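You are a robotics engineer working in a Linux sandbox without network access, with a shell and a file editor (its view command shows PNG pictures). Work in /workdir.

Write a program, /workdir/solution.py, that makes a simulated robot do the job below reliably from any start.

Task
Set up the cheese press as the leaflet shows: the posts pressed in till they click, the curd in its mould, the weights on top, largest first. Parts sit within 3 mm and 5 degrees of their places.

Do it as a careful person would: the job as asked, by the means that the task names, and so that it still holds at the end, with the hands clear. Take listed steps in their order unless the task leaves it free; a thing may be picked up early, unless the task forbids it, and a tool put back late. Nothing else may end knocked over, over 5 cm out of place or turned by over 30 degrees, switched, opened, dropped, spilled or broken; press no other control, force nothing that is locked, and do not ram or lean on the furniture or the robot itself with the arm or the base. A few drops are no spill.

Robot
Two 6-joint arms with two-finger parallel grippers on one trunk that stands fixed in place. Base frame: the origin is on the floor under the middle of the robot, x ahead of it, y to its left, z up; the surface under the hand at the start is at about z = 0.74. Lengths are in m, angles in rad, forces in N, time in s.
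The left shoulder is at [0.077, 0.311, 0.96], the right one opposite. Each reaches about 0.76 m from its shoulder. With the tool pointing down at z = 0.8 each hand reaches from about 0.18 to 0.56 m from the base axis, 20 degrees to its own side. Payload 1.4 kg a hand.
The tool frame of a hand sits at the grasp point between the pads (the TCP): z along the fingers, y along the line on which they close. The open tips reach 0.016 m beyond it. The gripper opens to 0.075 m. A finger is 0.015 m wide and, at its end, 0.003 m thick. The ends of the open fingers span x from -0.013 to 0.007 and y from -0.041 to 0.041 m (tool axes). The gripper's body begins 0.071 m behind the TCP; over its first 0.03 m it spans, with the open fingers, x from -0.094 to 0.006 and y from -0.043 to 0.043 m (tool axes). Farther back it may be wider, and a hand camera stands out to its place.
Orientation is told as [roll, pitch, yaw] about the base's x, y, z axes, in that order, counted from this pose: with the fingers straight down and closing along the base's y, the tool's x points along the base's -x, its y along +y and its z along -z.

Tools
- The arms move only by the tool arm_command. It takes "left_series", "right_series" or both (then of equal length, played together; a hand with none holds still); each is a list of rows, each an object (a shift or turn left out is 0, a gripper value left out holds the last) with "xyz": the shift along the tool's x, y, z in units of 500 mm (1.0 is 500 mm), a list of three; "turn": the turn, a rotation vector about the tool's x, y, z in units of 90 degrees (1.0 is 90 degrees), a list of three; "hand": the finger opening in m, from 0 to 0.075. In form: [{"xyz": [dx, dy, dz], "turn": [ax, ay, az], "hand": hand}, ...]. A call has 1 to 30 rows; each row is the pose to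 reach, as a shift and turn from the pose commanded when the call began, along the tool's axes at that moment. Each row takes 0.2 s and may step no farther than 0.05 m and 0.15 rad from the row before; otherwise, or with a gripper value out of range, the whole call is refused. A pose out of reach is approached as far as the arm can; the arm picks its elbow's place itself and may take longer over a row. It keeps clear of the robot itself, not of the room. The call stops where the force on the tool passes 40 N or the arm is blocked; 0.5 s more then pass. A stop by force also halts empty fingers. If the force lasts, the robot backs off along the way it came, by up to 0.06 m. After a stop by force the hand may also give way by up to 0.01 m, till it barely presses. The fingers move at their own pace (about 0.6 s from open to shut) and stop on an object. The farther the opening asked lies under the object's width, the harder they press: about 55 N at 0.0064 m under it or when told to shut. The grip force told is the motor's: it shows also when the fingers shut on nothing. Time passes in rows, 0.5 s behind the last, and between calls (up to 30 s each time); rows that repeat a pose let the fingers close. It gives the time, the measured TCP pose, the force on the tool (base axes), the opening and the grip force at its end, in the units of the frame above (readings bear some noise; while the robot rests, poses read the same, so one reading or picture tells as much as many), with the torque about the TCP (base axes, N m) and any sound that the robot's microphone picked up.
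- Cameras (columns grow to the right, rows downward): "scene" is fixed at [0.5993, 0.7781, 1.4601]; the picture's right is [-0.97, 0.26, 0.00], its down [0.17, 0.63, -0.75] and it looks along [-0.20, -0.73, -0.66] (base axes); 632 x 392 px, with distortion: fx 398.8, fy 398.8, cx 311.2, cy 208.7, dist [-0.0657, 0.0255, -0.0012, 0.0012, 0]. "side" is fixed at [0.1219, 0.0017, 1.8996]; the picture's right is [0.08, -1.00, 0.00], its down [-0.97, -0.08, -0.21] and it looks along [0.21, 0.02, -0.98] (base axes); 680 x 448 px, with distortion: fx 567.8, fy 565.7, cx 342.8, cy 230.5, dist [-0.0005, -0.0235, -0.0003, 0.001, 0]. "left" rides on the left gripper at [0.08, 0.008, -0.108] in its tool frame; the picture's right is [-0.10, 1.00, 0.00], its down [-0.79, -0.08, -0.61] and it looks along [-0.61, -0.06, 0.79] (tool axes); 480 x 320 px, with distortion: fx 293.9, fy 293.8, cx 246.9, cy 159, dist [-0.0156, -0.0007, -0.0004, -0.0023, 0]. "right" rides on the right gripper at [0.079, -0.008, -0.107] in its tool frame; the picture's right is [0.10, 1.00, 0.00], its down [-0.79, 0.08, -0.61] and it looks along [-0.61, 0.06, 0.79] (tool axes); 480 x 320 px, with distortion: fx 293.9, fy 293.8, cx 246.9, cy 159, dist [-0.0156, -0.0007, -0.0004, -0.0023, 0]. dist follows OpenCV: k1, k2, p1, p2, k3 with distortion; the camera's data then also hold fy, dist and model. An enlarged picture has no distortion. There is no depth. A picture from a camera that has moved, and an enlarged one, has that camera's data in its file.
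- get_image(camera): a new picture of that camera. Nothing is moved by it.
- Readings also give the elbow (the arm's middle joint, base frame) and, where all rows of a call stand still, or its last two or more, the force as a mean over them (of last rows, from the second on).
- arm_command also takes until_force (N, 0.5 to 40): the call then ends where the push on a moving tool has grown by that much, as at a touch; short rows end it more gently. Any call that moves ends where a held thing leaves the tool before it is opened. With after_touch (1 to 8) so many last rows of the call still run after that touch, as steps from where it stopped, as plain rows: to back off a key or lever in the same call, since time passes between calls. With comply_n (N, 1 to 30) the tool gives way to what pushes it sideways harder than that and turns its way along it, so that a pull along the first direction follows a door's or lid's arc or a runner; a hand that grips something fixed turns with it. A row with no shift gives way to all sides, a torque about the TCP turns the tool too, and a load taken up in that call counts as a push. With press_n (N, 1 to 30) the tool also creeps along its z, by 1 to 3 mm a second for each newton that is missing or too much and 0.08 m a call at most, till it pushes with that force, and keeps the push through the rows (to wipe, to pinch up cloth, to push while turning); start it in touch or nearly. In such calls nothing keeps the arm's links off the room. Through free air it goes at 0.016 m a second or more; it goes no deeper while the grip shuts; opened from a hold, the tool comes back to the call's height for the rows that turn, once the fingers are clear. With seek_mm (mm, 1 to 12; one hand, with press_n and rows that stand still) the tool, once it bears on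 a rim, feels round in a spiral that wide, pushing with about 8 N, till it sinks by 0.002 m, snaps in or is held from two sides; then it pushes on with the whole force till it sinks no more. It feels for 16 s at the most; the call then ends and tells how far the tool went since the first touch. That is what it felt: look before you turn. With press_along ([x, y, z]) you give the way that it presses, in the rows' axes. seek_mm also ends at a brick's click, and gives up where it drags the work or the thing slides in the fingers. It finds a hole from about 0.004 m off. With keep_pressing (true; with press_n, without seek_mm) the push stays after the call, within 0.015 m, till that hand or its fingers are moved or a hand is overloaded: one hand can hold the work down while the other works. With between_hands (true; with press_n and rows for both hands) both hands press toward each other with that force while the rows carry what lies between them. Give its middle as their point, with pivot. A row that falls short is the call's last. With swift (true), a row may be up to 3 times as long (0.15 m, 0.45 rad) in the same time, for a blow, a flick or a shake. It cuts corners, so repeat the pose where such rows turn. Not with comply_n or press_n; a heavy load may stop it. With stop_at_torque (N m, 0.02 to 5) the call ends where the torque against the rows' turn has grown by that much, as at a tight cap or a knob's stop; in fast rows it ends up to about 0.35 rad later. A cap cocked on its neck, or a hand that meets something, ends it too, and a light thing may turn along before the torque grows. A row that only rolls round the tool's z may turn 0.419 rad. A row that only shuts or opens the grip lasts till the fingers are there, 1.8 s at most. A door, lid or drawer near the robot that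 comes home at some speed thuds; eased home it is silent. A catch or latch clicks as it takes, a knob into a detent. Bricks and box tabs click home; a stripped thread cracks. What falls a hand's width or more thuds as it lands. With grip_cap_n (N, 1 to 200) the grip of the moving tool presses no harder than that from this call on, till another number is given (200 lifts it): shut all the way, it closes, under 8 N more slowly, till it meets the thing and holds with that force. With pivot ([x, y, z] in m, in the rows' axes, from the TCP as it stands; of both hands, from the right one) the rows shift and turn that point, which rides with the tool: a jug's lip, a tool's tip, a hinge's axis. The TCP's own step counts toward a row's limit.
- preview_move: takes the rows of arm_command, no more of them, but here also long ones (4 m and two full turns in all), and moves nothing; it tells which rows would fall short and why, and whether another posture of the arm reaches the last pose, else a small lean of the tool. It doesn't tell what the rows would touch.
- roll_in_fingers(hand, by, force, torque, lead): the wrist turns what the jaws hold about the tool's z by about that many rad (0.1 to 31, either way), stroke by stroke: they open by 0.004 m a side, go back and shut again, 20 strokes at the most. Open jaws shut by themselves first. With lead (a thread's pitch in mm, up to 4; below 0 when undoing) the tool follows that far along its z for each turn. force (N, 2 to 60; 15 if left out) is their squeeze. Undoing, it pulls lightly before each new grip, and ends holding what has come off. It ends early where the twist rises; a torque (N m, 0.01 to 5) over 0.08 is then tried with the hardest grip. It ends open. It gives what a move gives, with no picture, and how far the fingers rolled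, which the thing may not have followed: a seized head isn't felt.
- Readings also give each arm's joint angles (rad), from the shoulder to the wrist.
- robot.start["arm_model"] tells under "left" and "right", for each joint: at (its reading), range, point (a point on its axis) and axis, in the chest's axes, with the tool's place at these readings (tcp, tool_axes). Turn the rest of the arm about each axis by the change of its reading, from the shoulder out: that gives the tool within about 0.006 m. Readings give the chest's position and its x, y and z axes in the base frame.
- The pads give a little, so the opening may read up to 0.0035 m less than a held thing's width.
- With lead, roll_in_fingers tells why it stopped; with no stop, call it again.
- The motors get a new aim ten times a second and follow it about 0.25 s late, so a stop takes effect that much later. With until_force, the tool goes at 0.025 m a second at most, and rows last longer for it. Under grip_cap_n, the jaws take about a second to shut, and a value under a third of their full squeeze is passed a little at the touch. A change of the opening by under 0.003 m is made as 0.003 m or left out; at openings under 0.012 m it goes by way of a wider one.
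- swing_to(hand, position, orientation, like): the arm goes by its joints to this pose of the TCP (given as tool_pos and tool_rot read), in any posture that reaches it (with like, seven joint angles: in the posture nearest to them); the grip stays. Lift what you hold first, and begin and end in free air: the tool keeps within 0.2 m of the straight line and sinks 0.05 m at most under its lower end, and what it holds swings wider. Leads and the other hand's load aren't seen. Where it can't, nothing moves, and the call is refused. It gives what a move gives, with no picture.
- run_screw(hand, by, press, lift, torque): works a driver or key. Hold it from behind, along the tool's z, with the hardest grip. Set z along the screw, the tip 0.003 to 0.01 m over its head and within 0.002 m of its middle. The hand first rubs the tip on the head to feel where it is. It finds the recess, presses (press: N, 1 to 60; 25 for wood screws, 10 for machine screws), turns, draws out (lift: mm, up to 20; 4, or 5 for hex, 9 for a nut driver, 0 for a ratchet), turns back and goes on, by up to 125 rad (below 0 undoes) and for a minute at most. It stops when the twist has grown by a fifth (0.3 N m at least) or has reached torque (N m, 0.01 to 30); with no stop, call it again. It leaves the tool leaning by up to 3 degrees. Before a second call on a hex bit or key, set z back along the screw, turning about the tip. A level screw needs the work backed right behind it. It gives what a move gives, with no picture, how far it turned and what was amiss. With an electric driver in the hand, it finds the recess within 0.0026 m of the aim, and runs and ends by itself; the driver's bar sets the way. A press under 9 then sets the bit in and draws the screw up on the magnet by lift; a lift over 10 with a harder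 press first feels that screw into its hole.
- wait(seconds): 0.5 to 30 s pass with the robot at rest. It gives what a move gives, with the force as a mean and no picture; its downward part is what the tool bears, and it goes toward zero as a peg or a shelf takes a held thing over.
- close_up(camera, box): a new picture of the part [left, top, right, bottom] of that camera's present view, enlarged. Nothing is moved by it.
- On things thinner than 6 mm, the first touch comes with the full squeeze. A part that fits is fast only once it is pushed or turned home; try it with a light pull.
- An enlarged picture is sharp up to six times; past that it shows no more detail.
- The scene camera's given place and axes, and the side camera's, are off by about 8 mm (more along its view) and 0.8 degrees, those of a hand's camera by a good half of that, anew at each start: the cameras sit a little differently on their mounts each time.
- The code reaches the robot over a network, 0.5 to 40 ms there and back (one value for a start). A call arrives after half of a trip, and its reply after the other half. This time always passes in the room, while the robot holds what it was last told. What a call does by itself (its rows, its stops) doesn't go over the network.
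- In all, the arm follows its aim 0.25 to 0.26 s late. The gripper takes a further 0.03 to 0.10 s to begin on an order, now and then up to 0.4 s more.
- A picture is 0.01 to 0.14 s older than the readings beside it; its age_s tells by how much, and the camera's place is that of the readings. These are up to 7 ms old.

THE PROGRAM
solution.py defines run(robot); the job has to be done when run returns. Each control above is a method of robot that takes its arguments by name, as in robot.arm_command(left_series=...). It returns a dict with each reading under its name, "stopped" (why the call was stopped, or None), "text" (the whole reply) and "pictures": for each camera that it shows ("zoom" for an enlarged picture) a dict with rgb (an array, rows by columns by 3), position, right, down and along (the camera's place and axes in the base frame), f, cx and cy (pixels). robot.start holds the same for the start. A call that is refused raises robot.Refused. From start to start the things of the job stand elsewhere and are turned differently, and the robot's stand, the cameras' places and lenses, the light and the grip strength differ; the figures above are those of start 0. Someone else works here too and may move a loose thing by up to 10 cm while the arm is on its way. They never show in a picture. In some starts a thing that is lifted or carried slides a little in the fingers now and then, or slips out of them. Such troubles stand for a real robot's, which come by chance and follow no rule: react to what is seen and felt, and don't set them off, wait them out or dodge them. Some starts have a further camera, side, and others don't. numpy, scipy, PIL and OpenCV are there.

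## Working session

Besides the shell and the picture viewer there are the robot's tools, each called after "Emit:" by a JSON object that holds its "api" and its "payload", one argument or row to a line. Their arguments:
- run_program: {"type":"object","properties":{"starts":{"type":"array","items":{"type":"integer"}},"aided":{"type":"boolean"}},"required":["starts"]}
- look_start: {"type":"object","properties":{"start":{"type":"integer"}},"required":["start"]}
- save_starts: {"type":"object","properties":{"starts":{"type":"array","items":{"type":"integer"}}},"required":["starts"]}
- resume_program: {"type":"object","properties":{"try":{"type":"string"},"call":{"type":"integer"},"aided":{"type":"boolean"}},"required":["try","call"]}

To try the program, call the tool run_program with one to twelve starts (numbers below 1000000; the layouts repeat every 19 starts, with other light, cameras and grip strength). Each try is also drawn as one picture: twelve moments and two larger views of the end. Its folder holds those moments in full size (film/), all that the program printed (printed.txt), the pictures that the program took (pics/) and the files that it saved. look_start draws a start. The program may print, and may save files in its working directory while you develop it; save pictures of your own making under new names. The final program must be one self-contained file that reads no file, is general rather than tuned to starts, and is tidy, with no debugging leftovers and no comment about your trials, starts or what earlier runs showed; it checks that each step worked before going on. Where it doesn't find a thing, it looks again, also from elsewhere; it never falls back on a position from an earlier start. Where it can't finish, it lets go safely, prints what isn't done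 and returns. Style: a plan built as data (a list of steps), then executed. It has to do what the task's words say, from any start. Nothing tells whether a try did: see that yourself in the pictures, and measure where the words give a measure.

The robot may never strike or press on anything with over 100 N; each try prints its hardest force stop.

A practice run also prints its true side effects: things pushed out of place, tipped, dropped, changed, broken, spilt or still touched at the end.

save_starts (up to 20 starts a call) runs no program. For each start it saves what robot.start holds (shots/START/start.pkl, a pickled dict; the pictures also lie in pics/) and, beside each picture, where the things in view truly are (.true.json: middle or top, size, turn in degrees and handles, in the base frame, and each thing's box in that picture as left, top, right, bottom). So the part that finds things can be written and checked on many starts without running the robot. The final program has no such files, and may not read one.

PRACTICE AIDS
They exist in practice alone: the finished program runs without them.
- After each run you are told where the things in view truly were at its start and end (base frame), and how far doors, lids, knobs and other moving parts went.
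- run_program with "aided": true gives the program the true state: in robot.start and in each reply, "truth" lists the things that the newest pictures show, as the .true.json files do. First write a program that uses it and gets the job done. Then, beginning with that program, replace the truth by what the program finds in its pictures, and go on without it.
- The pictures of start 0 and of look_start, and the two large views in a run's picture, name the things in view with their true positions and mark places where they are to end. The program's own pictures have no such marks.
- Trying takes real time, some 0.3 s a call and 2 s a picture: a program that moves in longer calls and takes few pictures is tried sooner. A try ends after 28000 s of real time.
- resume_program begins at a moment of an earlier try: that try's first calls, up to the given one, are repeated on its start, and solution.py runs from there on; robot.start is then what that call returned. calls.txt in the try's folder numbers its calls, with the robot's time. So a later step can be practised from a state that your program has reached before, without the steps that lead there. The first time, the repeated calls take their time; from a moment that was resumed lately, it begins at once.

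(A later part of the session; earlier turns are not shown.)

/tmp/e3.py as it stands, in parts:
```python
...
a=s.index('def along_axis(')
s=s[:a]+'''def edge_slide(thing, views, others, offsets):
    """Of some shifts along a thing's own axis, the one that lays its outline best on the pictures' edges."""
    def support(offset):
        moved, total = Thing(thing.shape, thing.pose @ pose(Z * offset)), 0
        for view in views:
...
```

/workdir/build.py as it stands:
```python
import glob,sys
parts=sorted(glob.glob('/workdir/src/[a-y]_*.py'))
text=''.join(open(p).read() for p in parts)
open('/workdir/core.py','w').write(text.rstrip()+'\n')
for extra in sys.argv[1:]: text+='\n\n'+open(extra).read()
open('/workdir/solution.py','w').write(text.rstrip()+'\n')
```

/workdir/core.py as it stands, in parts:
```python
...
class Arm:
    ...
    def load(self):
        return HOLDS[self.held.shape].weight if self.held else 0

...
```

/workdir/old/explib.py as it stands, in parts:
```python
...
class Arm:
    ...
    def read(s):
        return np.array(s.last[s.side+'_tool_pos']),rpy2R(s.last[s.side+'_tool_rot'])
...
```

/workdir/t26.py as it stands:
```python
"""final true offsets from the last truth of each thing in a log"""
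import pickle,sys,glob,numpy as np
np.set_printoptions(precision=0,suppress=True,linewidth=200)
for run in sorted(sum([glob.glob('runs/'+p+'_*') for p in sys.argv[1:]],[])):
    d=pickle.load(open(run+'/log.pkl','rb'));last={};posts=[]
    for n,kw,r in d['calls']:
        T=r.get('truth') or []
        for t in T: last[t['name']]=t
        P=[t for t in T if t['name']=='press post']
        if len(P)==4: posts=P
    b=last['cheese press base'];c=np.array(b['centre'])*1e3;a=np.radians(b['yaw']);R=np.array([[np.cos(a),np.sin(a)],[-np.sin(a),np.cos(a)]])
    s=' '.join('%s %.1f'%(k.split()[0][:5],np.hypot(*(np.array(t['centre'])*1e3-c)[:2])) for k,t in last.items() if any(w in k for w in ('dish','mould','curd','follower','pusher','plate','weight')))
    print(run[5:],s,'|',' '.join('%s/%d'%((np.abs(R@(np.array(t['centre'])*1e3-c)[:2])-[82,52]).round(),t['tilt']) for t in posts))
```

Emit:
{"api": "run_program", "payload": {
  "starts": [201,208,211,200,202,203,204,205,206,207,209,210],
  "aided": true
}}

```text
start 201: the program ran to its end; ended at 1801 s after 1294 calls; force stops 0; side effects: none; picture: runs/036_start201/film.png
truly, at the start (base frame, m): cheese press base middle [0.456, 0.015, 0.757], turned 102.0 degrees; whey dish middle [0.353, 0.205, 0.76], turned -91.0 degrees; cheese mould middle [0.496, 0.212, 0.777], turned -40.0 degrees; round of curd middle [0.553, 0.458, 0.758], turned 102.0 degrees; follower middle [0.425, 0.361, 0.762], turned -110.0 degrees; pusher block middle [0.317, 0.39, 0.765], turned 89.0 degrees; pressing plate middle [0.567, -0.35, 0.799], turned -111.0 degrees; large press weight middle [0.373, -0.283, 0.762], turned 81.0 degrees; middle press weight middle [0.308, -0.395, 0.759], turned 73.0 degrees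; small press weight middle [0.387, -0.167, 0.762], turned -94.0 degrees; press post middle [0.56, 0.37, 0.818], turned -90.0 degrees; press post middle [0.56, 0.31, 0.818], turned -90.0 degrees; press post middle [0.56, 0.25, 0.818], turned -90.0 degrees; press post middle [0.56, 0.19, 0.818], turned -90.0 degrees; right cheese board middle [0.456, -0.264, 0.744], turned -94.0 degrees; left cheese board middle [0.455, 0.28, 0.755], turned -90.0 degrees
truly, at the end (base frame, m): cheese press base middle [0.456, 0.015, 0.757], turned 102.0 degrees; whey dish middle [0.456, 0.014, 0.78], turned -104.0 degrees; cheese mould middle [0.457, 0.014, 0.801], turned -73.0 degrees; round of curd middle [0.457, 0.014, 0.795], turned 51.0 degrees; follower middle [0.457, 0.013, 0.827], turned -141.0 degrees; pusher block middle [0.456, 0.013, 0.838], turned 18.0 degrees; pressing plate middle [0.457, 0.014, 0.904], turned -78.0 degrees; large press weight middle [0.457, 0.014, 0.881], turned 117.0 degrees; middle press weight middle [0.456, 0.015, 0.908], turned 169.0 degrees; small press weight middle [0.456, 0.014, 0.934], turned -78.0 degrees; press post middle [0.388, 0.084, 0.825], turned -132.0 degrees; press post middle [0.49, 0.106, 0.825], turned -113.0 degrees; press post middle [0.422, -0.076, 0.825], turned -130.0 degrees; press post middle [0.524, -0.055, 0.825], turned -109.0 degrees; right cheese board middle [0.456, -0.264, 0.744], turned -94.0 degrees; left cheese board middle [0.455, 0.28, 0.755], turned -90.0 degrees
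forced centring
Trying to put the mould in its place: it is not where it was.
Trying to put the follower in its place: it is not where it was.
Trying to press post 3 in till it clicks: the right arm finds no free way.
Trying to centre the large weight: it is not where it was.
calls 1294 real 2538 cpu 245

start 208: the program ran to its end; ended at 1282 s after 879 calls; force stops 0; side effects: none; picture: runs/036_start208/film.png
truly, at the start (base frame, m): cheese press base middle [0.465, 0.008, 0.757], turned -82.0 degrees; whey dish middle [0.375, 0.215, 0.76], turned -90.0 degrees; cheese mould middle [0.488, 0.198, 0.777], turned 83.0 degrees; round of curd middle [0.516, 0.45, 0.758], turned 71.0 degrees; follower middle [0.344, 0.344, 0.762], turned -122.0 degrees; pusher block middle [0.48, 0.285, 0.765], turned -90.0 degrees; pressing plate middle [0.584, -0.323, 0.799], turned 15.0 degrees; large press weight middle [0.305, -0.269, 0.76], turned -3.0 degrees; middle press weight middle [0.364, -0.375, 0.762], turned 121.0 degrees; small press weight middle [0.375, -0.166, 0.762], turned -87.0 degrees; press post middle [0.56, 0.37, 0.818], turned -90.0 degrees; press post middle [0.56, 0.31, 0.818], turned -90.0 degrees; press post middle [0.56, 0.25, 0.818], turned -90.0 degrees; press post middle [0.56, 0.19, 0.818], turned -90.0 degrees; right cheese board middle [0.455, -0.255, 0.744], turned -87.0 degrees; left cheese board middle [0.455, 0.28, 0.755], turned -90.0 degrees
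truly, at the end (base frame, m): cheese press base middle [0.465, 0.008, 0.757], turned -82.0 degrees; whey dish middle [0.464, 0.008, 0.78], turned -94.0 degrees; cheese mould middle [0.465, 0.008, 0.801], turned 42.0 degrees; round of curd middle [0.467, 0.008, 0.795], turned 15.0 degrees; follower middle [0.466, 0.009, 0.827], turned -172.0 degrees; pusher block middle [0.465, 0.009, 0.838], turned -125.0 degrees; pressing plate middle [0.465, 0.009, 0.904], turned 98.0 degrees; large press weight middle [0.465, 0.009, 0.881], turned -19.0 degrees; middle press weight middle [0.465, 0.009, 0.908], turned 174.0 degrees; small press weight middle [0.464, 0.009, 0.934], turned -71.0 degrees; press post middle [0.402, 0.082, 0.825], turned -127.0 degrees; press post middle [0.504, 0.097, 0.825], turned -112.0 degrees; press post middle [0.426, -0.081, 0.825], turned -128.0 degrees; press post middle [0.529, -0.065, 0.825], turned -104.0 degrees; left cheese board middle [0.455, 0.28, 0.755], turned -90.0 degrees; right cheese board middle [0.455, -0.255, 0.744], turned -87.0 degrees
Trying to put the large weight in its place: it is not where it was.
Trying to put the large weight in its place: it is not where it was.
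Trying to put the large weight in its place: it is not where it was.
calls 879 real 1819 cpu 172

start 211: the program ran to its end; ended at 1245 s after 860 calls; force stops 0; side effects: none; picture: runs/036_start211/film.png
truly, at the start (base frame, m): cheese press base middle [0.43, -0.002, 0.757], turned -76.0 degrees; whey dish middle [0.425, 0.215, 0.76], turned -90.0 degrees; cheese mould middle [0.53, 0.197, 0.777], turned -90.0 degrees; round of curd middle [0.531, 0.385, 0.767], turned 40.0 degrees; follower middle [0.399, 0.37, 0.762], turned -14.0 degrees; pusher block middle [0.525, 0.259, 0.765], turned 2.0 degrees; pressing plate middle [0.581, -0.349, 0.799], turned 177.0 degrees; large press weight middle [0.425, -0.27, 0.762], turned -89.0 degrees; middle press weight middle [0.356, -0.376, 0.761], turned -11.0 degrees; small press weight middle [0.424, -0.181, 0.762], turned -89.0 degrees; press post middle [0.61, 0.37, 0.818], turned -90.0 degrees; press post middle [0.61, 0.31, 0.818], turned -90.0 degrees; press post middle [0.61, 0.25, 0.818], turned -90.0 degrees; press post middle [0.61, 0.19, 0.818], turned -90.0 degrees; right cheese board middle [0.5, -0.271, 0.744], turned -89.0 degrees; left cheese board middle [0.505, 0.28, 0.755], turned -90.0 degrees
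truly, at the end (base frame, m): cheese press base middle [0.43, -0.003, 0.757], turned -76.0 degrees; whey dish middle [0.43, -0.003, 0.78], turned -129.0 degrees; cheese mould middle [0.431, -0.003, 0.801], turned -98.0 degrees; round of curd middle [0.432, -0.004, 0.795], turned -7.0 degrees; follower middle [0.431, -0.002, 0.827], turned -60.0 degrees; pusher block middle [0.43, -0.002, 0.839], turned -34.0 degrees; pressing plate middle [0.43, -0.002, 0.905], turned -76.0 degrees; large press weight middle [0.43, -0.002, 0.881], turned -57.0 degrees; middle press weight middle [0.115, -0.13, 0.07], turned 71.0 degrees; small press weight middle [0.424, -0.182, 0.762], turned -88.0 degrees; press post middle [0.36, 0.065, 0.825], turned -138.0 degrees; press post middle [0.461, 0.089, 0.825], turned -120.0 degrees; press post middle [0.399, -0.095, 0.825], turned -128.0 degrees; press post middle [0.5, -0.07, 0.825], turned -89.0 degrees; right cheese board middle [0.502, -0.272, 0.744], turned -88.0 degrees; left cheese board middle [0.505, 0.28, 0.755], turned -90.0 degrees
Trying to put the middle weight in its place: it slipped out of the right hand.
Stopped: the middle weight is not to be found. Not done: put the middle weight in its place; centre the middle weight; put the small weight in its place; centre the small weight
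calls 860 real 1757 cpu 179

start 200: the program ran to its end; ended at 1589 s after 1170 calls; force stops 0; side effects: none; picture: runs/036_start200/film.png
truly, at the start (base frame, m): cheese press base middle [0.437, 0.054, 0.757], turned 152.0 degrees; whey dish middle [0.346, 0.27, 0.76], turned 110.0 degrees; cheese mould middle [0.453, 0.271, 0.777], turned -176.0 degrees; round of curd middle [0.546, 0.511, 0.758], turned -68.0 degrees; follower middle [0.337, 0.416, 0.762], turned 12.0 degrees; pusher block middle [0.48, 0.335, 0.765], turned -90.0 degrees; pressing plate middle [0.56, -0.284, 0.799], turned 63.0 degrees; large press weight middle [0.341, -0.224, 0.762], turned 17.0 degrees; middle press weight middle [0.32, -0.311, 0.762], turned -35.0 degrees; small press weight middle [0.384, -0.143, 0.762], turned -102.0 degrees; press post middle [0.56, 0.42, 0.818], turned -90.0 degrees; press post middle [0.56, 0.36, 0.818], turned -90.0 degrees; press post middle [0.56, 0.3, 0.818], turned -90.0 degrees; press post middle [0.56, 0.24, 0.818], turned -90.0 degrees; right cheese board middle [0.455, -0.21, 0.744], turned -90.0 degrees; left cheese board middle [0.455, 0.33, 0.755], turned -90.0 degrees
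truly, at the end (base frame, m): cheese press base middle [0.437, 0.054, 0.757], turned 152.0 degrees; whey dish middle [0.437, 0.053, 0.78], turned 85.0 degrees; cheese mould middle [0.438, 0.053, 0.801], turned 151.0 degrees; round of curd middle [0.44, 0.052, 0.795], turned -127.0 degrees; follower middle [0.439, 0.052, 0.827], turned -37.0 degrees; pusher block middle [0.439, 0.052, 0.838], turned -119.0 degrees; pressing plate middle [0.438, 0.053, 0.904], turned 152.0 degrees; large press weight middle [0.438, 0.052, 0.881], turned 42.0 degrees; middle press weight middle [0.438, 0.052, 0.908], turned 42.0 degrees; small press weight middle [0.437, 0.053, 0.934], turned -86.0 degrees; press post middle [0.389, 0.138, 0.825], turned -124.0 degrees; press post middle [0.341, 0.046, 0.825], turned -132.0 degrees; press post middle [0.534, 0.061, 0.825], turned -117.0 degrees; press post middle [0.486, -0.031, 0.825], turned -124.0 degrees; left cheese board middle [0.455, 0.33, 0.755], turned -90.0 degrees; right cheese board middle [0.455, -0.21, 0.744], turned -90.0 degrees
forced centring
Trying to put the mould in its place: it is not where it was.
Trying to centre the large weight: it is not where it was.
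calls 1170 real 2215 cpu 217

start 202: the program ran to its end; ended at 1151 s after 815 calls; force stops 0; side effects: none; picture: runs/036_start202/film.png
truly, at the start (base frame, m): cheese press base middle [0.37, -0.011, 0.757], turned 0.0 degrees; whey dish middle [0.221, 0.181, 0.76], turned -180.0 degrees; cheese mould middle [0.38, 0.147, 0.777], turned -90.0 degrees; round of curd middle [0.433, 0.394, 0.758], turned -171.0 degrees; follower middle [0.303, 0.353, 0.762], turned -26.0 degrees; pusher block middle [0.364, 0.251, 0.765], turned -137.0 degrees; pressing plate middle [0.423, -0.3, 0.799], turned -86.0 degrees; large press weight middle [0.311, -0.346, 0.762], turned 100.0 degrees; middle press weight middle [0.228, -0.435, 0.76], turned -32.0 degrees; small press weight middle [0.271, -0.193, 0.762], turned 16.0 degrees; press post middle [0.46, 0.32, 0.818], turned -90.0 degrees; press post middle [0.46, 0.26, 0.818], turned -90.0 degrees; press post middle [0.46, 0.2, 0.818], turned -90.0 degrees; press post middle [0.46, 0.14, 0.818], turned -90.0 degrees; right cheese board middle [0.361, -0.305, 0.744], turned -86.0 degrees; left cheese board middle [0.355, 0.23, 0.755], turned -90.0 degrees
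truly, at the end (base frame, m): cheese press base middle [0.37, -0.011, 0.757], turned 0.0 degrees; whey dish middle [0.37, -0.011, 0.78], turned 168.0 degrees; cheese mould middle [0.37, -0.011, 0.801], turned -107.0 degrees; round of curd middle [0.37, -0.009, 0.795], turned 127.0 degrees; follower middle [0.37, -0.01, 0.827], turned -108.0 degrees; pusher block middle [0.369, -0.011, 0.838], turned -174.0 degrees; pressing plate middle [0.371, -0.01, 0.904], turned 0.0 degrees; large press weight middle [0.37, -0.011, 0.881], turned -178.0 degrees; middle press weight middle [0.371, -0.01, 0.908], turned 111.0 degrees; small press weight middle [0.37, -0.01, 0.934], turned -14.0 degrees; press post middle [0.289, 0.042, 0.825], turned -133.0 degrees; press post middle [0.288, -0.062, 0.825], turned -141.0 degrees; press post middle [0.453, 0.041, 0.825], turned -113.0 degrees; press post middle [0.452, -0.063, 0.825], turned -120.0 degrees; right cheese board middle [0.361, -0.305, 0.744], turned -86.0 degrees; left cheese board middle [0.355, 0.23, 0.755], turned -90.0 degrees
calls 815 real 1719 cpu 186

start 203: the program ran to its end; ended at 1227 s after 857 calls; force stops 0; side effects: none; picture: runs/036_start203/film.png
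truly, at the start (base frame, m): cheese press base middle [0.425, 0.019, 0.757], turned -93.0 degrees; whey dish middle [0.325, 0.215, 0.76], turned -90.0 degrees; cheese mould middle [0.43, 0.197, 0.777], turned -90.0 degrees; round of curd middle [0.551, 0.441, 0.758], turned 173.0 degrees; follower middle [0.301, 0.413, 0.761], turned -44.0 degrees; pusher block middle [0.414, 0.276, 0.765], turned -96.0 degrees; pressing plate middle [0.5, -0.331, 0.799], turned 166.0 degrees; large press weight middle [0.264, -0.281, 0.762], turned -45.0 degrees; middle press weight middle [0.317, -0.395, 0.762], turned -97.0 degrees; small press weight middle [0.335, -0.141, 0.76], turned -173.0 degrees; press post middle [0.51, 0.37, 0.818], turned -90.0 degrees; press post middle [0.51, 0.31, 0.818], turned -90.0 degrees; press post middle [0.51, 0.25, 0.818], turned -90.0 degrees; press post middle [0.51, 0.19, 0.818], turned -90.0 degrees; right cheese board middle [0.397, -0.278, 0.744], turned -93.0 degrees; left cheese board middle [0.405, 0.28, 0.755], turned -90.0 degrees
truly, at the end (base frame, m): cheese press base middle [0.425, 0.018, 0.757], turned -93.0 degrees; whey dish middle [0.424, 0.019, 0.78], turned -102.0 degrees; cheese mould middle [0.425, 0.019, 0.801], turned -97.0 degrees; round of curd middle [0.424, 0.019, 0.795], turned 108.0 degrees; follower middle [0.425, 0.019, 0.827], turned -133.0 degrees; pusher block middle [0.424, 0.019, 0.838], turned -130.0 degrees; pressing plate middle [0.426, 0.018, 0.904], turned -93.0 degrees; large press weight middle [0.426, 0.019, 0.881], turned -66.0 degrees; middle press weight middle [0.425, 0.018, 0.908], turned -10.0 degrees; small press weight middle [0.425, 0.019, 0.934], turned 162.0 degrees; press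 post middle [0.378, 0.103, 0.825], turned -130.0 degrees; press post middle [0.481, 0.097, 0.825], turned -116.0 degrees; press post middle [0.368, -0.061, 0.825], turned -129.0 degrees; press post middle [0.472, -0.066, 0.825], turned -121.0 degrees; right cheese board middle [0.397, -0.278, 0.744], turned -93.0 degrees; left cheese board middle [0.405, 0.28, 0.755], turned -90.0 degrees
Trying to put the curd in its place: it slipped out of the left hand.
calls 857 real 1782 cpu 187

start 204: the program ran to its end; ended at 1169 s after 765 calls; force stops 0; side effects: none; picture: runs/036_start204/film.png
truly, at the start (base frame, m): cheese press base middle [0.308, -0.029, 0.757], turned 161.0 degrees; whey dish middle [0.275, 0.165, 0.76], turned -90.0 degrees; cheese mould middle [0.38, 0.147, 0.777], turned -90.0 degrees; round of curd middle [0.501, 0.396, 0.758], turned 10.0 degrees; follower middle [0.274, 0.332, 0.762], turned -177.0 degrees; pusher block middle [0.407, 0.259, 0.765], turned 8.0 degrees; pressing plate middle [0.467, -0.384, 0.799], turned -148.0 degrees; large press weight middle [0.293, -0.292, 0.762], turned 147.0 degrees; middle press weight middle [0.221, -0.374, 0.762], turned 80.0 degrees; small press weight middle [0.28, -0.218, 0.762], turned -90.0 degrees; press post middle [0.46, 0.32, 0.818], turned -90.0 degrees; press post middle [0.46, 0.26, 0.818], turned -90.0 degrees; press post middle [0.46, 0.2, 0.818], turned -90.0 degrees; press post middle [0.46, 0.14, 0.818], turned -90.0 degrees; left cheese board middle [0.355, 0.23, 0.755], turned -90.0 degrees; right cheese board middle [0.355, -0.31, 0.744], turned -90.0 degrees
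truly, at the end (base frame, m): cheese press base middle [0.308, -0.029, 0.757], turned 161.0 degrees; whey dish middle [0.308, -0.03, 0.78], turned -109.0 degrees; cheese mould middle [0.308, -0.029, 0.801], turned -112.0 degrees; round of curd middle [0.308, -0.03, 0.795], turned -55.0 degrees; follower middle [0.308, -0.029, 0.827], turned 85.0 degrees; pusher block middle [0.308, -0.029, 0.838], turned -42.0 degrees; pressing plate middle [0.308, -0.029, 0.904], turned -19.0 degrees; large press weight middle [0.308, -0.028, 0.881], turned 149.0 degrees; middle press weight middle [0.308, -0.029, 0.908], turned -86.0 degrees; small press weight middle [0.308, -0.028, 0.934], turned -94.0 degrees; press post middle [0.248, 0.047, 0.825], turned -147.0 degrees; press post middle [0.214, -0.051, 0.825], turned -148.0 degrees; press post middle [0.403, -0.007, 0.825], turned -117.0 degrees; press post middle [0.368, -0.105, 0.825], turned -138.0 degrees; right cheese board middle [0.355, -0.31, 0.744], turned -90.0 degrees; left cheese board middle [0.355, 0.23, 0.755], turned -90.0 degrees
Trying to put the curd in its place: it slipped out of the left hand.
calls 765 real 1732 cpu 194

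start 205: the program ran to its end; ended at 1147 s after 830 calls; force stops 0; side effects: none; picture: runs/036_start205/film.png
truly, at the start (base frame, m): cheese press base middle [0.433, 0.111, 0.757], turned 164.0 degrees; whey dish middle [0.326, 0.316, 0.76], turned 61.0 degrees; cheese mould middle [0.486, 0.347, 0.777], turned 64.0 degrees; round of curd middle [0.565, 0.557, 0.758], turned 176.0 degrees; follower middle [0.38, 0.455, 0.762], turned -90.0 degrees; pusher block middle [0.439, 0.457, 0.765], turned 2.0 degrees; pressing plate middle [0.518, -0.172, 0.799], turned -93.0 degrees; large press weight middle [0.381, -0.163, 0.762], turned -93.0 degrees; middle press weight middle [0.305, -0.27, 0.761], turned 39.0 degrees; small press weight middle [0.393, -0.088, 0.762], turned -5.0 degrees; press post middle [0.56, 0.47, 0.818], turned -90.0 degrees; press post middle [0.56, 0.41, 0.818], turned -90.0 degrees; press post middle [0.56, 0.35, 0.818], turned -90.0 degrees; press post middle [0.56, 0.29, 0.818], turned -90.0 degrees; left cheese board middle [0.455, 0.38, 0.755], turned -90.0 degrees; right cheese board middle [0.456, -0.169, 0.744], turned -93.0 degrees
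truly, at the end (base frame, m): cheese press base middle [0.433, 0.111, 0.757], turned 164.0 degrees; whey dish middle [0.432, 0.112, 0.78], turned 37.0 degrees; cheese mould middle [0.432, 0.111, 0.801], turned 22.0 degrees; round of curd middle [0.433, 0.111, 0.795], turned 128.0 degrees; follower middle [0.433, 0.11, 0.827], turned -144.0 degrees; pusher block middle [0.433, 0.11, 0.838], turned -44.0 degrees; pressing plate middle [0.433, 0.112, 0.904], turned -16.0 degrees; large press weight middle [0.433, 0.112, 0.881], turned -68.0 degrees; middle press weight middle [0.432, 0.111, 0.908], turned 93.0 degrees; small press weight middle [0.433, 0.113, 0.934], turned 5.0 degrees; press post middle [0.369, 0.185, 0.825], turned -129.0 degrees; press post middle [0.34, 0.085, 0.825], turned -144.0 degrees; press post middle [0.526, 0.138, 0.825], turned -113.0 degrees; press post middle [0.497, 0.038, 0.825], turned -120.0 degrees; left cheese board middle [0.455, 0.38, 0.755], turned -90.0 degrees; right cheese board middle [0.456, -0.17, 0.744], turned -93.0 degrees
Trying to put the mould in its place: it is not where it was.
calls 830 real 1677 cpu 162

start 206: the program ran to its end; ended at 1211 s after 791 calls; force stops 0; side effects: none; picture: runs/036_start206/film.png
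truly, at the start (base frame, m): cheese press base middle [0.307, 0.114, 0.757], turned -148.0 degrees; whey dish middle [0.275, 0.315, 0.76], turned -90.0 degrees; cheese mould middle [0.38, 0.297, 0.777], turned -90.0 degrees; round of curd middle [0.38, 0.522, 0.764], turned 128.0 degrees; follower middle [0.288, 0.498, 0.762], turned 8.0 degrees; pusher block middle [0.198, 0.417, 0.761], turned -97.0 degrees; pressing plate middle [0.399, -0.26, 0.799], turned -2.0 degrees; large press weight middle [0.262, -0.166, 0.762], turned -95.0 degrees; middle press weight middle [0.203, -0.271, 0.762], turned 72.0 degrees; small press weight middle [0.271, -0.078, 0.762], turned -95.0 degrees; press post middle [0.46, 0.47, 0.818], turned -90.0 degrees; press post middle [0.46, 0.41, 0.818], turned -90.0 degrees; press post middle [0.46, 0.35, 0.818], turned -90.0 degrees; press post middle [0.46, 0.29, 0.818], turned -90.0 degrees; left cheese board middle [0.355, 0.38, 0.755], turned -90.0 degrees; right cheese board middle [0.336, -0.176, 0.744], turned -95.0 degrees
truly, at the end (base frame, m): cheese press base middle [0.307, 0.114, 0.757], turned -148.0 degrees; whey dish middle [0.307, 0.115, 0.78], turned -127.0 degrees; cheese mould middle [0.307, 0.115, 0.801], turned -137.0 degrees; round of curd middle [0.306, 0.115, 0.795], turned 47.0 degrees; follower middle [0.307, 0.115, 0.827], turned -80.0 degrees; pusher block middle [0.307, 0.115, 0.838], turned -159.0 degrees; pressing plate middle [0.307, 0.115, 0.904], turned 32.0 degrees; large press weight middle [0.307, 0.115, 0.881], turned -108.0 degrees; middle press weight middle [0.306, 0.115, 0.908], turned 6.0 degrees; small press weight middle [0.307, 0.114, 0.934], turned -109.0 degrees; press post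 middle [0.21, 0.115, 0.825], turned -137.0 degrees; press post middle [0.349, 0.202, 0.825], turned -118.0 degrees; press post middle [0.265, 0.027, 0.825], turned -147.0 degrees; press post middle [0.404, 0.113, 0.825], turned -118.0 degrees; left cheese board middle [0.355, 0.38, 0.755], turned -90.0 degrees; right cheese board middle [0.336, -0.176, 0.744], turned -95.0 degrees
Trying to put the large weight in its place: the left arm finds no free way.
calls 791 real 1867 cpu 229

start 207: the program ran to its end; ended at 1583 s after 1157 calls; force stops 0; side effects: none; picture: runs/036_start207/film.png
truly, at the start (base frame, m): cheese press base middle [0.369, -0.095, 0.757], turned -21.0 degrees; whey dish middle [0.311, 0.12, 0.76], turned 41.0 degrees; cheese mould middle [0.437, 0.162, 0.777], turned -4.0 degrees; round of curd middle [0.463, 0.36, 0.758], turned 126.0 degrees; follower middle [0.382, 0.285, 0.762], turned 89.0 degrees; pusher block middle [0.254, 0.268, 0.762], turned 66.0 degrees; pressing plate middle [0.485, -0.401, 0.799], turned -180.0 degrees; large press weight middle [0.247, -0.366, 0.759], turned 155.0 degrees; middle press weight middle [0.283, -0.49, 0.759], turned 143.0 degrees; small press weight middle [0.336, -0.295, 0.762], turned -36.0 degrees; press post middle [0.51, 0.27, 0.818], turned -90.0 degrees; press post middle [0.51, 0.21, 0.818], turned -90.0 degrees; press post middle [0.51, 0.15, 0.818], turned -90.0 degrees; press post middle [0.51, 0.09, 0.818], turned -90.0 degrees; left cheese board middle [0.405, 0.18, 0.755], turned -90.0 degrees; right cheese board middle [0.405, -0.352, 0.744], turned -91.0 degrees
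truly, at the end (base frame, m): cheese press base middle [0.369, -0.095, 0.757], turned -21.0 degrees; whey dish middle [0.369, -0.096, 0.78], turned 27.0 degrees; cheese mould middle [0.37, -0.096, 0.801], turned -61.0 degrees; round of curd middle [0.371, -0.098, 0.795], turned 66.0 degrees; follower middle [0.371, -0.095, 0.827], turned 40.0 degrees; pusher block middle [0.37, -0.095, 0.838], turned 135.0 degrees; pressing plate middle [0.369, -0.095, 0.904], turned 159.0 degrees; large press weight middle [0.37, -0.094, 0.881], turned -46.0 degrees; middle press weight middle [0.369, -0.095, 0.908], turned -113.0 degrees; small press weight middle [0.369, -0.095, 0.934], turned -3.0 degrees; press post middle [0.311, -0.017, 0.825], turned -141.0 degrees; press post middle [0.274, -0.114, 0.825], turned -140.0 degrees; press post middle [0.464, -0.076, 0.825], turned -125.0 degrees; press post middle [0.427, -0.173, 0.825], turned -104.0 degrees; right cheese board middle [0.405, -0.352, 0.744], turned -91.0 degrees; left cheese board middle [0.405, 0.18, 0.755], turned -90.0 degrees
forced centring
Trying to centre the large weight: it is not where it was.
calls 1157 real 2293 cpu 239

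start 209: the program ran to its end; ended at 1059 s after 712 calls; force stops 0; side effects: none; picture: runs/036_start209/film.png
truly, at the start (base frame, m): cheese press base middle [0.355, -0.038, 0.757], turned 177.0 degrees; whey dish middle [0.329, 0.154, 0.76], turned 76.0 degrees; cheese mould middle [0.43, 0.147, 0.777], turned -90.0 degrees; round of curd middle [0.495, 0.408, 0.758], turned 69.0 degrees; follower middle [0.325, 0.328, 0.762], turned -54.0 degrees; pusher block middle [0.42, 0.32, 0.765], turned -103.0 degrees; pressing plate middle [0.515, -0.384, 0.799], turned 115.0 degrees; large press weight middle [0.33, -0.307, 0.762], turned -90.0 degrees; middle press weight middle [0.278, -0.441, 0.761], turned 25.0 degrees; small press weight middle [0.33, -0.218, 0.762], turned -90.0 degrees; press post middle [0.51, 0.32, 0.818], turned -90.0 degrees; press post middle [0.51, 0.26, 0.818], turned -90.0 degrees; press post middle [0.51, 0.2, 0.818], turned -90.0 degrees; press post middle [0.51, 0.14, 0.818], turned -90.0 degrees; right cheese board middle [0.405, -0.31, 0.744], turned -90.0 degrees; left cheese board middle [0.405, 0.23, 0.755], turned -90.0 degrees
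truly, at the end (base frame, m): cheese press base middle [0.355, -0.038, 0.757], turned 177.0 degrees; whey dish middle [0.356, -0.038, 0.78], turned 57.0 degrees; cheese mould middle [0.356, -0.038, 0.801], turned -112.0 degrees; round of curd middle [0.356, -0.036, 0.795], turned 5.0 degrees; follower middle [0.355, -0.037, 0.827], turned -111.0 degrees; pusher block middle [0.354, -0.037, 0.838], turned -156.0 degrees; pressing plate middle [0.355, -0.038, 0.904], turned 177.0 degrees; large press weight middle [0.356, -0.037, 0.881], turned -19.0 degrees; middle press weight middle [0.355, -0.037, 0.908], turned 129.0 degrees; small press weight middle [0.354, -0.037, 0.934], turned -65.0 degrees; press post middle [0.276, 0.018, 0.825], turned -145.0 degrees; press post middle [0.27, -0.086, 0.825], turned -145.0 degrees; press post middle [0.439, 0.01, 0.825], turned -115.0 degrees; press post middle [0.434, -0.094, 0.825], turned -137.0 degrees; right cheese board middle [0.405, -0.31, 0.744], turned -90.0 degrees; left cheese board middle [0.405, 0.23, 0.755], turned -90.0 degrees
calls 712 real 1612 cpu 171

start 210: the program ran to its end; ended at 1174 s after 810 calls; force stops 0; side effects: none; picture: runs/036_start210/film.png
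truly, at the start (base frame, m): cheese press base middle [0.284, 0.072, 0.757], turned 159.0 degrees; whey dish middle [0.277, 0.272, 0.76], turned -93.0 degrees; cheese mould middle [0.381, 0.248, 0.777], turned -93.0 degrees; round of curd middle [0.48, 0.508, 0.758], turned -87.0 degrees; follower middle [0.273, 0.418, 0.762], turned -10.0 degrees; pusher block middle [0.379, 0.326, 0.765], turned -179.0 degrees; pressing plate middle [0.441, -0.311, 0.799], turned -60.0 degrees; large press weight middle [0.213, -0.237, 0.76], turned -152.0 degrees; middle press weight middle [0.245, -0.33, 0.762], turned -82.0 degrees; small press weight middle [0.275, -0.138, 0.762], turned 39.0 degrees; press post middle [0.471, 0.415, 0.818], turned -93.0 degrees; press post middle [0.467, 0.355, 0.818], turned -93.0 degrees; press post middle [0.464, 0.296, 0.818], turned -93.0 degrees; press post middle [0.46, 0.236, 0.818], turned -93.0 degrees; right cheese board middle [0.363, -0.215, 0.744], turned -90.0 degrees; left cheese board middle [0.361, 0.332, 0.755], turned -93.0 degrees
truly, at the end (base frame, m): cheese press base middle [0.284, 0.072, 0.757], turned 159.0 degrees; whey dish middle [0.284, 0.072, 0.78], turned -129.0 degrees; cheese mould middle [0.284, 0.073, 0.801], turned -140.0 degrees; round of curd middle [0.284, 0.072, 0.795], turned -160.0 degrees; follower middle [0.284, 0.072, 0.827], turned -115.0 degrees; pusher block middle [0.284, 0.072, 0.838], turned 135.0 degrees; pressing plate middle [0.284, 0.073, 0.904], turned -21.0 degrees; large press weight middle [0.284, 0.072, 0.881], turned 14.0 degrees; middle press weight middle [0.283, 0.072, 0.908], turned 62.0 degrees; small press weight middle [0.283, 0.073, 0.934], turned 41.0 degrees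; press post middle [0.226, 0.15, 0.825], turned -133.0 degrees; press post middle [0.189, 0.053, 0.825], turned -103.0 degrees; press post middle [0.379, 0.091, 0.825], turned -126.0 degrees; press post middle [0.342, -0.006, 0.825], turned -133.0 degrees; left cheese board middle [0.361, 0.332, 0.755], turned -93.0 degrees; right cheese board middle [0.363, -0.215, 0.744], turned -90.0 degrees
calls 810 real 1712 cpu 186
```

```bash
cd /workdir; for d in runs/036_*; do cp solution.py $d/sol.py; done; python final.py | tail -1; awk '/===== Put the middle/,0' runs/036_start211/notes.txt | cut -c1-260 | head -24; cat t39.py
```

```text
long: [] lines 2183
#719 ===== Put the middle weight
#722 spot q 0.86 [-0.4 -1.  -1.5] lean 19.4 z 750.9
#722 grasp right score 0.87 tilt 30 h 23
#725 spot q 0.89 [-1.3  0.3 -0.1] lean 19.6 z 750.8
#729 spot q 0.91 [-3.3 -0.8  0.7] lean 19.7 z 751.5
#732 closed 49.3 mm 57.6 N
   #735 {'stopped': 'stopped in row 14 (right hand): the held thing left the tool; the commanded pose is now the measured one', 'heard': 'thud'}
   #736 {'heard': 'thud'}
#736 trouble it slipped out of the right hand
#741 base [-1.  -0.1  0.  -0.  -0.  -3.9]
#743 spot q 0.17 [9.5 2.6 2.4] lean 6.5 z 750.6
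#749 searched the middle weight
#757 searched the middle weight
import pickle,sys,numpy as np
np.set_printoptions(precision=1,suppress=True,linewidth=220)
d=pickle.load(open(sys.argv[1]+'/log.pkl','rb'));C=d['calls']
keys=sys.argv[4].split(',')
for i in range(int(sys.argv[2]),int(sys.argv[3])):
    n,kw,r=C[i-1]
    s='%d %s'%(i,n[:5])
    if 'left_tool_pos' in r:
        side='left' if 'left_series' in kw else 'right'
        s+=' %s n%d t%.0f pos %s F %s'%(side[0],len(kw.get(side+'_series',[])),r['t'],np.array(r[side+'_tool_pos'])*1e3,np.array(r[side+'_force']))
        if r.get('stopped'): s+=' STOP'
    for t in r.get('truth') or []:
        if any(k in t['name'] for k in keys): s+=' | %s %s y%.0f'%(t['name'][:9],(np.array(t['centre'])*1e3).round().astype(int),t['yaw'])
    print(s)
```

```bash
cd /workdir; OMP_NUM_THREADS=1 python t26.py 036; OMP_NUM_THREADS=1 python t42.py 036 | cut -c1-260; grep -c "===== Centre" runs/036_start202/notes.txt; for d in runs/036_*; do echo -n "$d: "; awk '/=====/{s=$3" "$5} /closed/{if (s ~ /Centre/) printf "%s; ", s}' $d/notes.txt; echo; done
```

```text
036_start200 whey 1.0 chees 1.4 round 3.6 follo 2.8 pushe 2.8 press 1.4 large 2.2 middl 2.2 small 1.0 | [-0. -0.]/0 [-1.  0.]/0 [ 0. -0.]/0 [1. 0.]/0
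036_start201 whey 1.0 chees 1.4 round 1.4 follo 2.2 pushe 2.0 press 1.4 large 1.4 middl 0.0 small 1.0 | [-0.  0.]/0 [-0.  0.]/0 [-0.  0.]/0 [ 1. -0.]/0
036_start202 whey 0.0 chees 0.0 round 2.0 follo 1.0 pushe 1.0 press 1.4 large 0.0 middl 1.4 small 1.0 | [-1.  1.]/0 [ 0. -1.]/0 [1. 0.]/0 [0. 0.]/0
036_start203 whey 1.4 chees 1.0 round 1.4 follo 1.0 pushe 1.4 press 1.0 large 1.4 middl 0.0 small 1.0 | [ 0. -1.]/0 [-0. -0.]/0 [-0.  1.]/0 [-1. -1.]/0
036_start204 whey 1.0 chees 0.0 round 1.0 follo 0.0 pushe 0.0 press 0.0 large 1.0 middl 0.0 small 1.0 | [-1.  0.]/0 [-0. -1.]/0 [ 1. -0.]/0 [-1.  0.]/0
036_start205 whey 1.4 chees 1.0 round 0.0 follo 1.0 pushe 1.0 press 1.0 large 1.0 middl 1.0 small 2.0 | [-0.  1.]/0 [ 0. -1.]/0 [-0. -0.]/0 [-0.  1.]/0
036_start206 whey 1.0 chees 1.0 round 1.4 follo 1.0 pushe 1.0 press 1.0 large 1.0 middl 1.4 small 0.0 | [-0.  0.]/0 [0. 0.]/0 [-0. -0.]/0 [-0.  0.]/0
036_start207 whey 1.0 chees 1.4 round 3.6 follo 2.0 pushe 1.0 press 0.0 large 1.4 middl 0.0 small 0.0 | [0. 0.]/0 [-0. -0.]/0 [-0. -0.]/0 [0. 0.]/0
036_start208 whey 1.0 chees 0.0 round 2.0 follo 1.4 pushe 1.0 press 1.0 large 1.0 middl 1.0 small 1.4 | [0. 0.]/0 [ 1. -1.]/0 [ 1. -1.]/0 [-1.  1.]/0
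036_start209 whey 1.0 chees 1.0 round 2.2 follo 1.0 pushe 1.4 press 0.0 large 1.4 middl 1.0 small 1.4 | [-0. -0.]/0 [0. 0.]/0 [-1.  0.]/0 [-0. -0.]/0
036_start210 whey 0.0 chees 1.0 round 0.0 follo 0.0 pushe 0.0 press 1.0 large 0.0 middl 1.0 small 1.4 | [0. 0.]/0 [-0. -0.]/0 [-0. -0.]/0 [0. 0.]/0
036_start211 whey 0.0 chees 1.0 round 2.2 follo 1.4 pushe 1.0 press 1.0 large 1.0 middl 339.6 small 179.1 | [ 1. -1.]/0 [-0.  0.]/0 [-0.  0.]/0 [-0. -0.]/0
dish 12 true rms [0.8 0.6] mean [ 0.1 -0.4] | insp err mean [-0.2  0. ] sd [0.3 0.5] max 0.9 | held-meas err sd [0.5 0.5]  held off sd [0.4 0.4] | true>2.4:  []
mould 23 true rms [0.6 0.9] mean [ 0.4 -0.7] | insp err mean [-0.3  0.3] sd [0.3 0.4] max 1.3 | held-meas err sd [0.4 0.5]  held off sd [0.5 0.7] | true>2.4:  []
curd 12 true rms [1.5 1.5] mean [ 0.5 -0.3] | insp err mean [ 0.6 -0.4] sd [1.4 1.1] max 3.5 | held-meas err sd [1.4 1.3]  held off sd [0.5 0.6] | true>2.4:  [([(-0.3), (-1.5)], [(-3.0), (-1.0)]), ([(3.0), (1.6)], [(3.0), (2.0)]), ([(2.1), (-2.6)], [(1.0), (-3
follower 17 true rms [0.7 0.9] mean [ 0.7 -0.2] | insp err mean [-0.2 -0.2] sd [0.4 0.5] max 1.0 | held-meas err sd [0.4 0.6]  held off sd [0.6 0.7] | true>2.4:  [([(1.4), (-1.5)], [(2.0), (-2.0)])]
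pusher 18 true rms [0.9 0.9] mean [ 0.  -0.5] | insp err mean [0.1 0.3] sd [0.5 0.4] max 1.3 | held-meas err sd [0.5 0.5]  held off sd [0.8 0.7] | true>2.4:  [([(1.8), (-1.4)], [(2.0), (-2.0)])]
plate 18 true rms [0.8 1.1] mean [0.4 0.1] | insp err mean [-0.1 -0. ] sd [0.3 0.4] max 0.9 | held-meas err sd [0.3 0.5]  held off sd [0.6 0.7] | true>2.4:  []
large 16 true rms [0.7 0.7] mean [0.4 0.4] | insp err mean [-0.1 -0.1] sd [0.3 0.3] max 0.9 | held-meas err sd [0.4 0.5]  held off sd [0.7 0.6] | true>2.4:  []
middle 16 true rms [0.7 0.8] mean [0.1 0.1] | insp err mean [ 0.2 -0.1] sd [0.4 0.4] max 1.1 | held-meas err sd [0.5 0.5]  held off sd [0.7 0.7] | true>2.4:  []
small 17 true rms [0.6 1.1] mean [0.1 0.1] | insp err mean [ 0.3 -0.1] sd [0.4 0.7] max 1.3 | held-meas err sd [0.6 0.7]  held off sd [0.9 0.8] | true>2.4:  []
7
runs/036_start200: Centre mould; Centre mould; Centre mould; Centre follower; Centre follower; Centre pusher; Centre pusher; Centre plate; Centre plate; Centre middle; Centre small; Centre small; 
runs/036_start201: Centre mould; Centre mould; Centre mould; Centre follower; Centre follower; Centre pusher; Centre pusher; Centre plate; Centre plate; Centre large; Centre middle; Centre middle; Centre small; Centre small; 
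runs/036_start202: 
runs/036_start203: Centre mould; 
runs/036_start204: 
runs/036_start205: Centre mould; 
runs/036_start206: 
runs/036_start207: Centre mould; Centre mould; Centre follower; Centre pusher; Centre pusher; Centre plate; Centre plate; Centre middle; Centre middle; Centre small; Centre small; 
runs/036_start208: Centre mould; 
runs/036_start209: 
runs/036_start210: 
runs/036_start211: 
```

```bash
cd /workdir; python t39.py runs/036_start211 728 744 'middle' | cut -c1-170; python - <<'E'
import pickle,numpy as np
C=pickle.load(open('runs/036_start211/log.pkl','rb'))['calls']
np.set_printoptions(precision=1,suppress=True,linewidth=200)
from scipy.spatial.transform import Rotation as R
D=np.diag([-1,1,-1.])
r=C[732][2];print(len(C[732][1].get('right_series',[])),r['right_tool_rot'],r['right_gripper_width'])
A=R.from_euler('xyz',r['right_tool_rot']).as_matrix()@D
print((np.array([A@np.array(x['xyz'])*500 for x in C[734][1]['right_series']])).T)
print(C[734][2]['text'][:700])
E
cat > t45.py <<'E'
"""true offsets of the stacked parts at each step's start"""
import pickle,sys,glob,re,numpy as np
for run in sorted(sum([glob.glob('runs/'+p) for p in sys.argv[1:]],[])):
    C=pickle.load(open(run+'/log.pkl','rb'))['calls']
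    st=[(int(a),b) for a,b in re.findall(r'#(\d+) (insp|=====)',open(run+'/notes.txt').read())]+[(len(C),'end')]
    names=dict((int(a),b) for a,b in re.findall(r'#(\d+) ===== (.*)',open(run+'/notes.txt').read()))
    def tr(i,k):
        for j in range(i-1,max(i-12,0),-1):
            T=C[j][2].get('truth') or [];a=[t['centre'] for t in T if k in t['name']];b=[t['centre'] for t in T if 'base' in t['name']]
            if a and b:
                o=np.round((np.array(a[0])-b[0])[:2]*1e3).astype(int)
                return '%d,%d'%tuple(o) if abs(o).max()<9 else '-'
        return '?'
    print(run);last=None;cur=''
    for i,b in st:
        s=' '.join('%s %s'%(k[:3],tr(i,k)) for k in ('mould','curd','follower','pusher'))
        if s!=last and b!='=====': print('  ',i,cur,'->',s);last=s
        if b=='=====': cur=names[i]
E
python t45.py 036_start200 036_start207 | cut -c1-110
```

```text
728 arm_c r n5 t1037 pos [ 344.4 -381.   776.7] F [0.1 0.9 0.6] | middle pr [ 356 -376  761] y-11
729 close | middle pr [ 356 -376  761] y-11
730 arm_c r n3 t1038 pos [ 340.8 -381.7  776. ] F [1.  0.2 0.9] | middle pr [ 356 -376  761] y-11
731 arm_c r n3 t1039 pos [ 340.5 -381.4  776.8] F [0.  0.5 0.1] | middle pr [ 356 -376  761] y-11
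732 arm_c r n4 t1040 pos [ 340.5 -382.1  776.5] F [-0.1  1.1  0.3] | middle pr [ 355 -375  761] y-11
733 arm_c r n9 t1043 pos [ 337.7 -382.1  828.9] F [ 0.4 -0.3 -5.4] | middle pr [ 350 -375  813] y-12
734 close | middle pr [ 350 -375  813] y-12
735 arm_c r n30 t1046 pos [ 343.3 -384.3 1031.5] F [ 0.6  0.4 -2.8] STOP | middle pr [ 160 -214  390] y42
736 swing r n0 t1047 pos [ 343.2 -384.6 1031.2] F [ 0.  -1.1 -0.8] | middle pr [ 115 -130   70] y71
737 arm_c l n4 t1048 pos [238.9 421.3 979.1] F [ 0.4 -0.1 -0.3] | middle pr [ 115 -130   70] y71
738 arm_c r n4 t1050 pos [ 343.2 -384.5 1031.2] F [-0.1 -0.1  0.5] | middle pr [ 115 -130   70] y71
739 arm_c r n15 t1054 pos [ 240.6 -427.7  979.2] F [-1.2  1.1 -1. ] | middle pr [ 115 -130   70] y71
740 arm_c r n14 t1057 pos [320.1 -95.8 930. ] F [ 0.  -2.6  1.4] | middle pr [ 115 -130   70] y71
741 close | middle pr [ 115 -130   70] y71
742 arm_c r n11 t1060 pos [ 293.7 -381.3  885.8] F [-2.2  1.8 -1.5] | middle pr [ 115 -130   70] y71
743 close | middle pr [ 115 -130   70] y71
9 [-0.195, -0.84, 0.541] 0.0493
[[  0.    0.1   0.2   0.3   0.3   0.4   0.7   1.3   2.2   3.2   4.2   5.2   6.1   6.7   7.   12.1  22.2  37.1  53.2  68.4  82.5  94.9 105.3 113.5 118.9 121.3 120.3 115.8 108.6 102. ]
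 [ -0.1  -0.2  -0.4  -0.5  -0.7  -0.7  -0.8  -1.   -1.2  -1.5  -1.7  -2.   -2.2  -2.4  -2.4   1.7  10.7  25.6  44.4  65.7  89.4 115.6 144.  174.7 207.2 241.5 277.1 313.7 347.1 369.5]
 [  4.9  14.7  29.3  44.   53.8  58.7  65.5  79.3  99.8 122.7 145.6 168.5 189.1 202.8 209.7 211.2 214.  217.8 221.4 224.3 226.4 228.  228.8 229.  228.5 227.5 225.8 223.5 221.  219.1]]
t: 1046.2
left_tool_pos: [0.2388, 0.4216, 0.979]
left_tool_rot: [0.01, 0.049, 0.618]
left_force: [-1.0, -1.4, 0.3]
left_wrist_torque: [0.0, -0.03, -0.02]
left_gripper_width: 0.0317
left_finger_force: 0.1
left_joint angles: [-0.595, -0.002, 0.0, 1.84, 1.351, 1.581, 0.024]
left_elbow: [0.0759, 0.3112, 1.224]
right_tool_pos: [0.3433, -0.3843, 1.0315]
right_tool_rot: [-0.26, -0.871, 0.595]
right_force: [0.6, 0.4, -2.8]
right_wrist_torque: [0.0, 0.0, 0.01]
right_gripper_width: 0.0
right_finger_force: 39.6
right_joint angles: [-0.513, -0.442, 0.0, 2.154, 0.696, 0.991, -0.759]
right_elbow: [-0.0212, -0.2539, 1.1991]
right joints allow a turn about the tool's z of: [2.967, -1.222]
chest position: [0
runs/036_start200
   121 Put the dish -> mou - cur - fol - pus -
   178 Put the mould -> mou 0,-1 cur - fol - pus -
   224 Put the curd -> mou 1,0 cur 2,1 fol - pus -
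   259 Centre the mould -> mou 1,-2 cur 3,-2 fol - pus -
   289 Centre the mould -> mou 1,-1 cur 2,0 fol - pus -
   319 Centre the mould -> mou 0,-1 cur 1,-1 fol - pus -
   364 Put the follower -> mou 0,-1 cur 1,-1 fol 0,0 pus -
   396 Centre the follower -> mou 1,-1 cur 2,-1 fol 2,-2 pus -
   425 Centre the follower -> mou 0,0 cur 1,0 fol 1,0 pus -
   468 Put the pusher -> mou 0,0 cur 1,0 fol 1,0 pus 1,-1
   500 Centre the pusher -> mou 1,-1 cur 2,-1 fol 1,-2 pus 1,-2
   543 Centre the pusher -> mou 0,-1 cur 2,0 fol 0,-1 pus 0,0
   872 Centre the plate -> mou 1,-1 cur 2,-1 fol 1,-1 pus 0,0
   904 Centre the plate -> mou 1,-1 cur 2,0 fol 1,-1 pus 0,0
   972 Put the large weight -> mou 1,-1 cur 2,-1 fol 0,-1 pus 0,-1
   1038 Put the middle weight -> mou 1,-1 cur 2,-1 fol 1,-1 pus 0,-1
   1066 Centre the middle weight -> mou 1,-1 cur 2,-2 fol 1,-2 pus 1,-2
   1140 Centre the small weight -> mou 1,-1 cur 3,-2 fol 2,-2 pus 2,-2
runs/036_start207
   137 Put the dish -> mou - cur - fol - pus -
   188 Put the mould -> mou 0,0 cur - fol - pus -
   225 Put the curd -> mou 0,-1 cur 0,-2 fol - pus -
   252 Centre the mould -> mou 1,-2 cur 1,-3 fol - pus -
   280 Centre the mould -> mou 0,0 cur 1,-1 fol - pus -
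   335 Put the follower -> mou 1,0 cur 1,-1 fol 0,0 pus -
   368 Centre the follower -> mou 1,-1 cur 1,-2 fol 2,-1 pus -
   418 Put the pusher -> mou 1,-1 cur 1,-2 fol 0,-1 pus -1,-1
   446 Centre the pusher -> mou 1,-1 cur 1,-2 fol 2,-1 pus 2,-2
   484 Centre the pusher -> mou 1,-1 cur 1,-2 fol 1,0 pus 1,1
   932 Put the large weight -> mou 1,0 cur 1,-2 fol 1,1 pus 1,1
   995 Put the middle weight -> mou 1,0 cur 1,-2 fol 1,1 pus 0,1
   1022 Centre the middle weight -> mou 1,-1 cur 2,-2 fol 2,0 pus 1,0
   1153 Centre the small weight -> mou 1,-1 cur 2,-3 fol 2,0 pus 1,0
```

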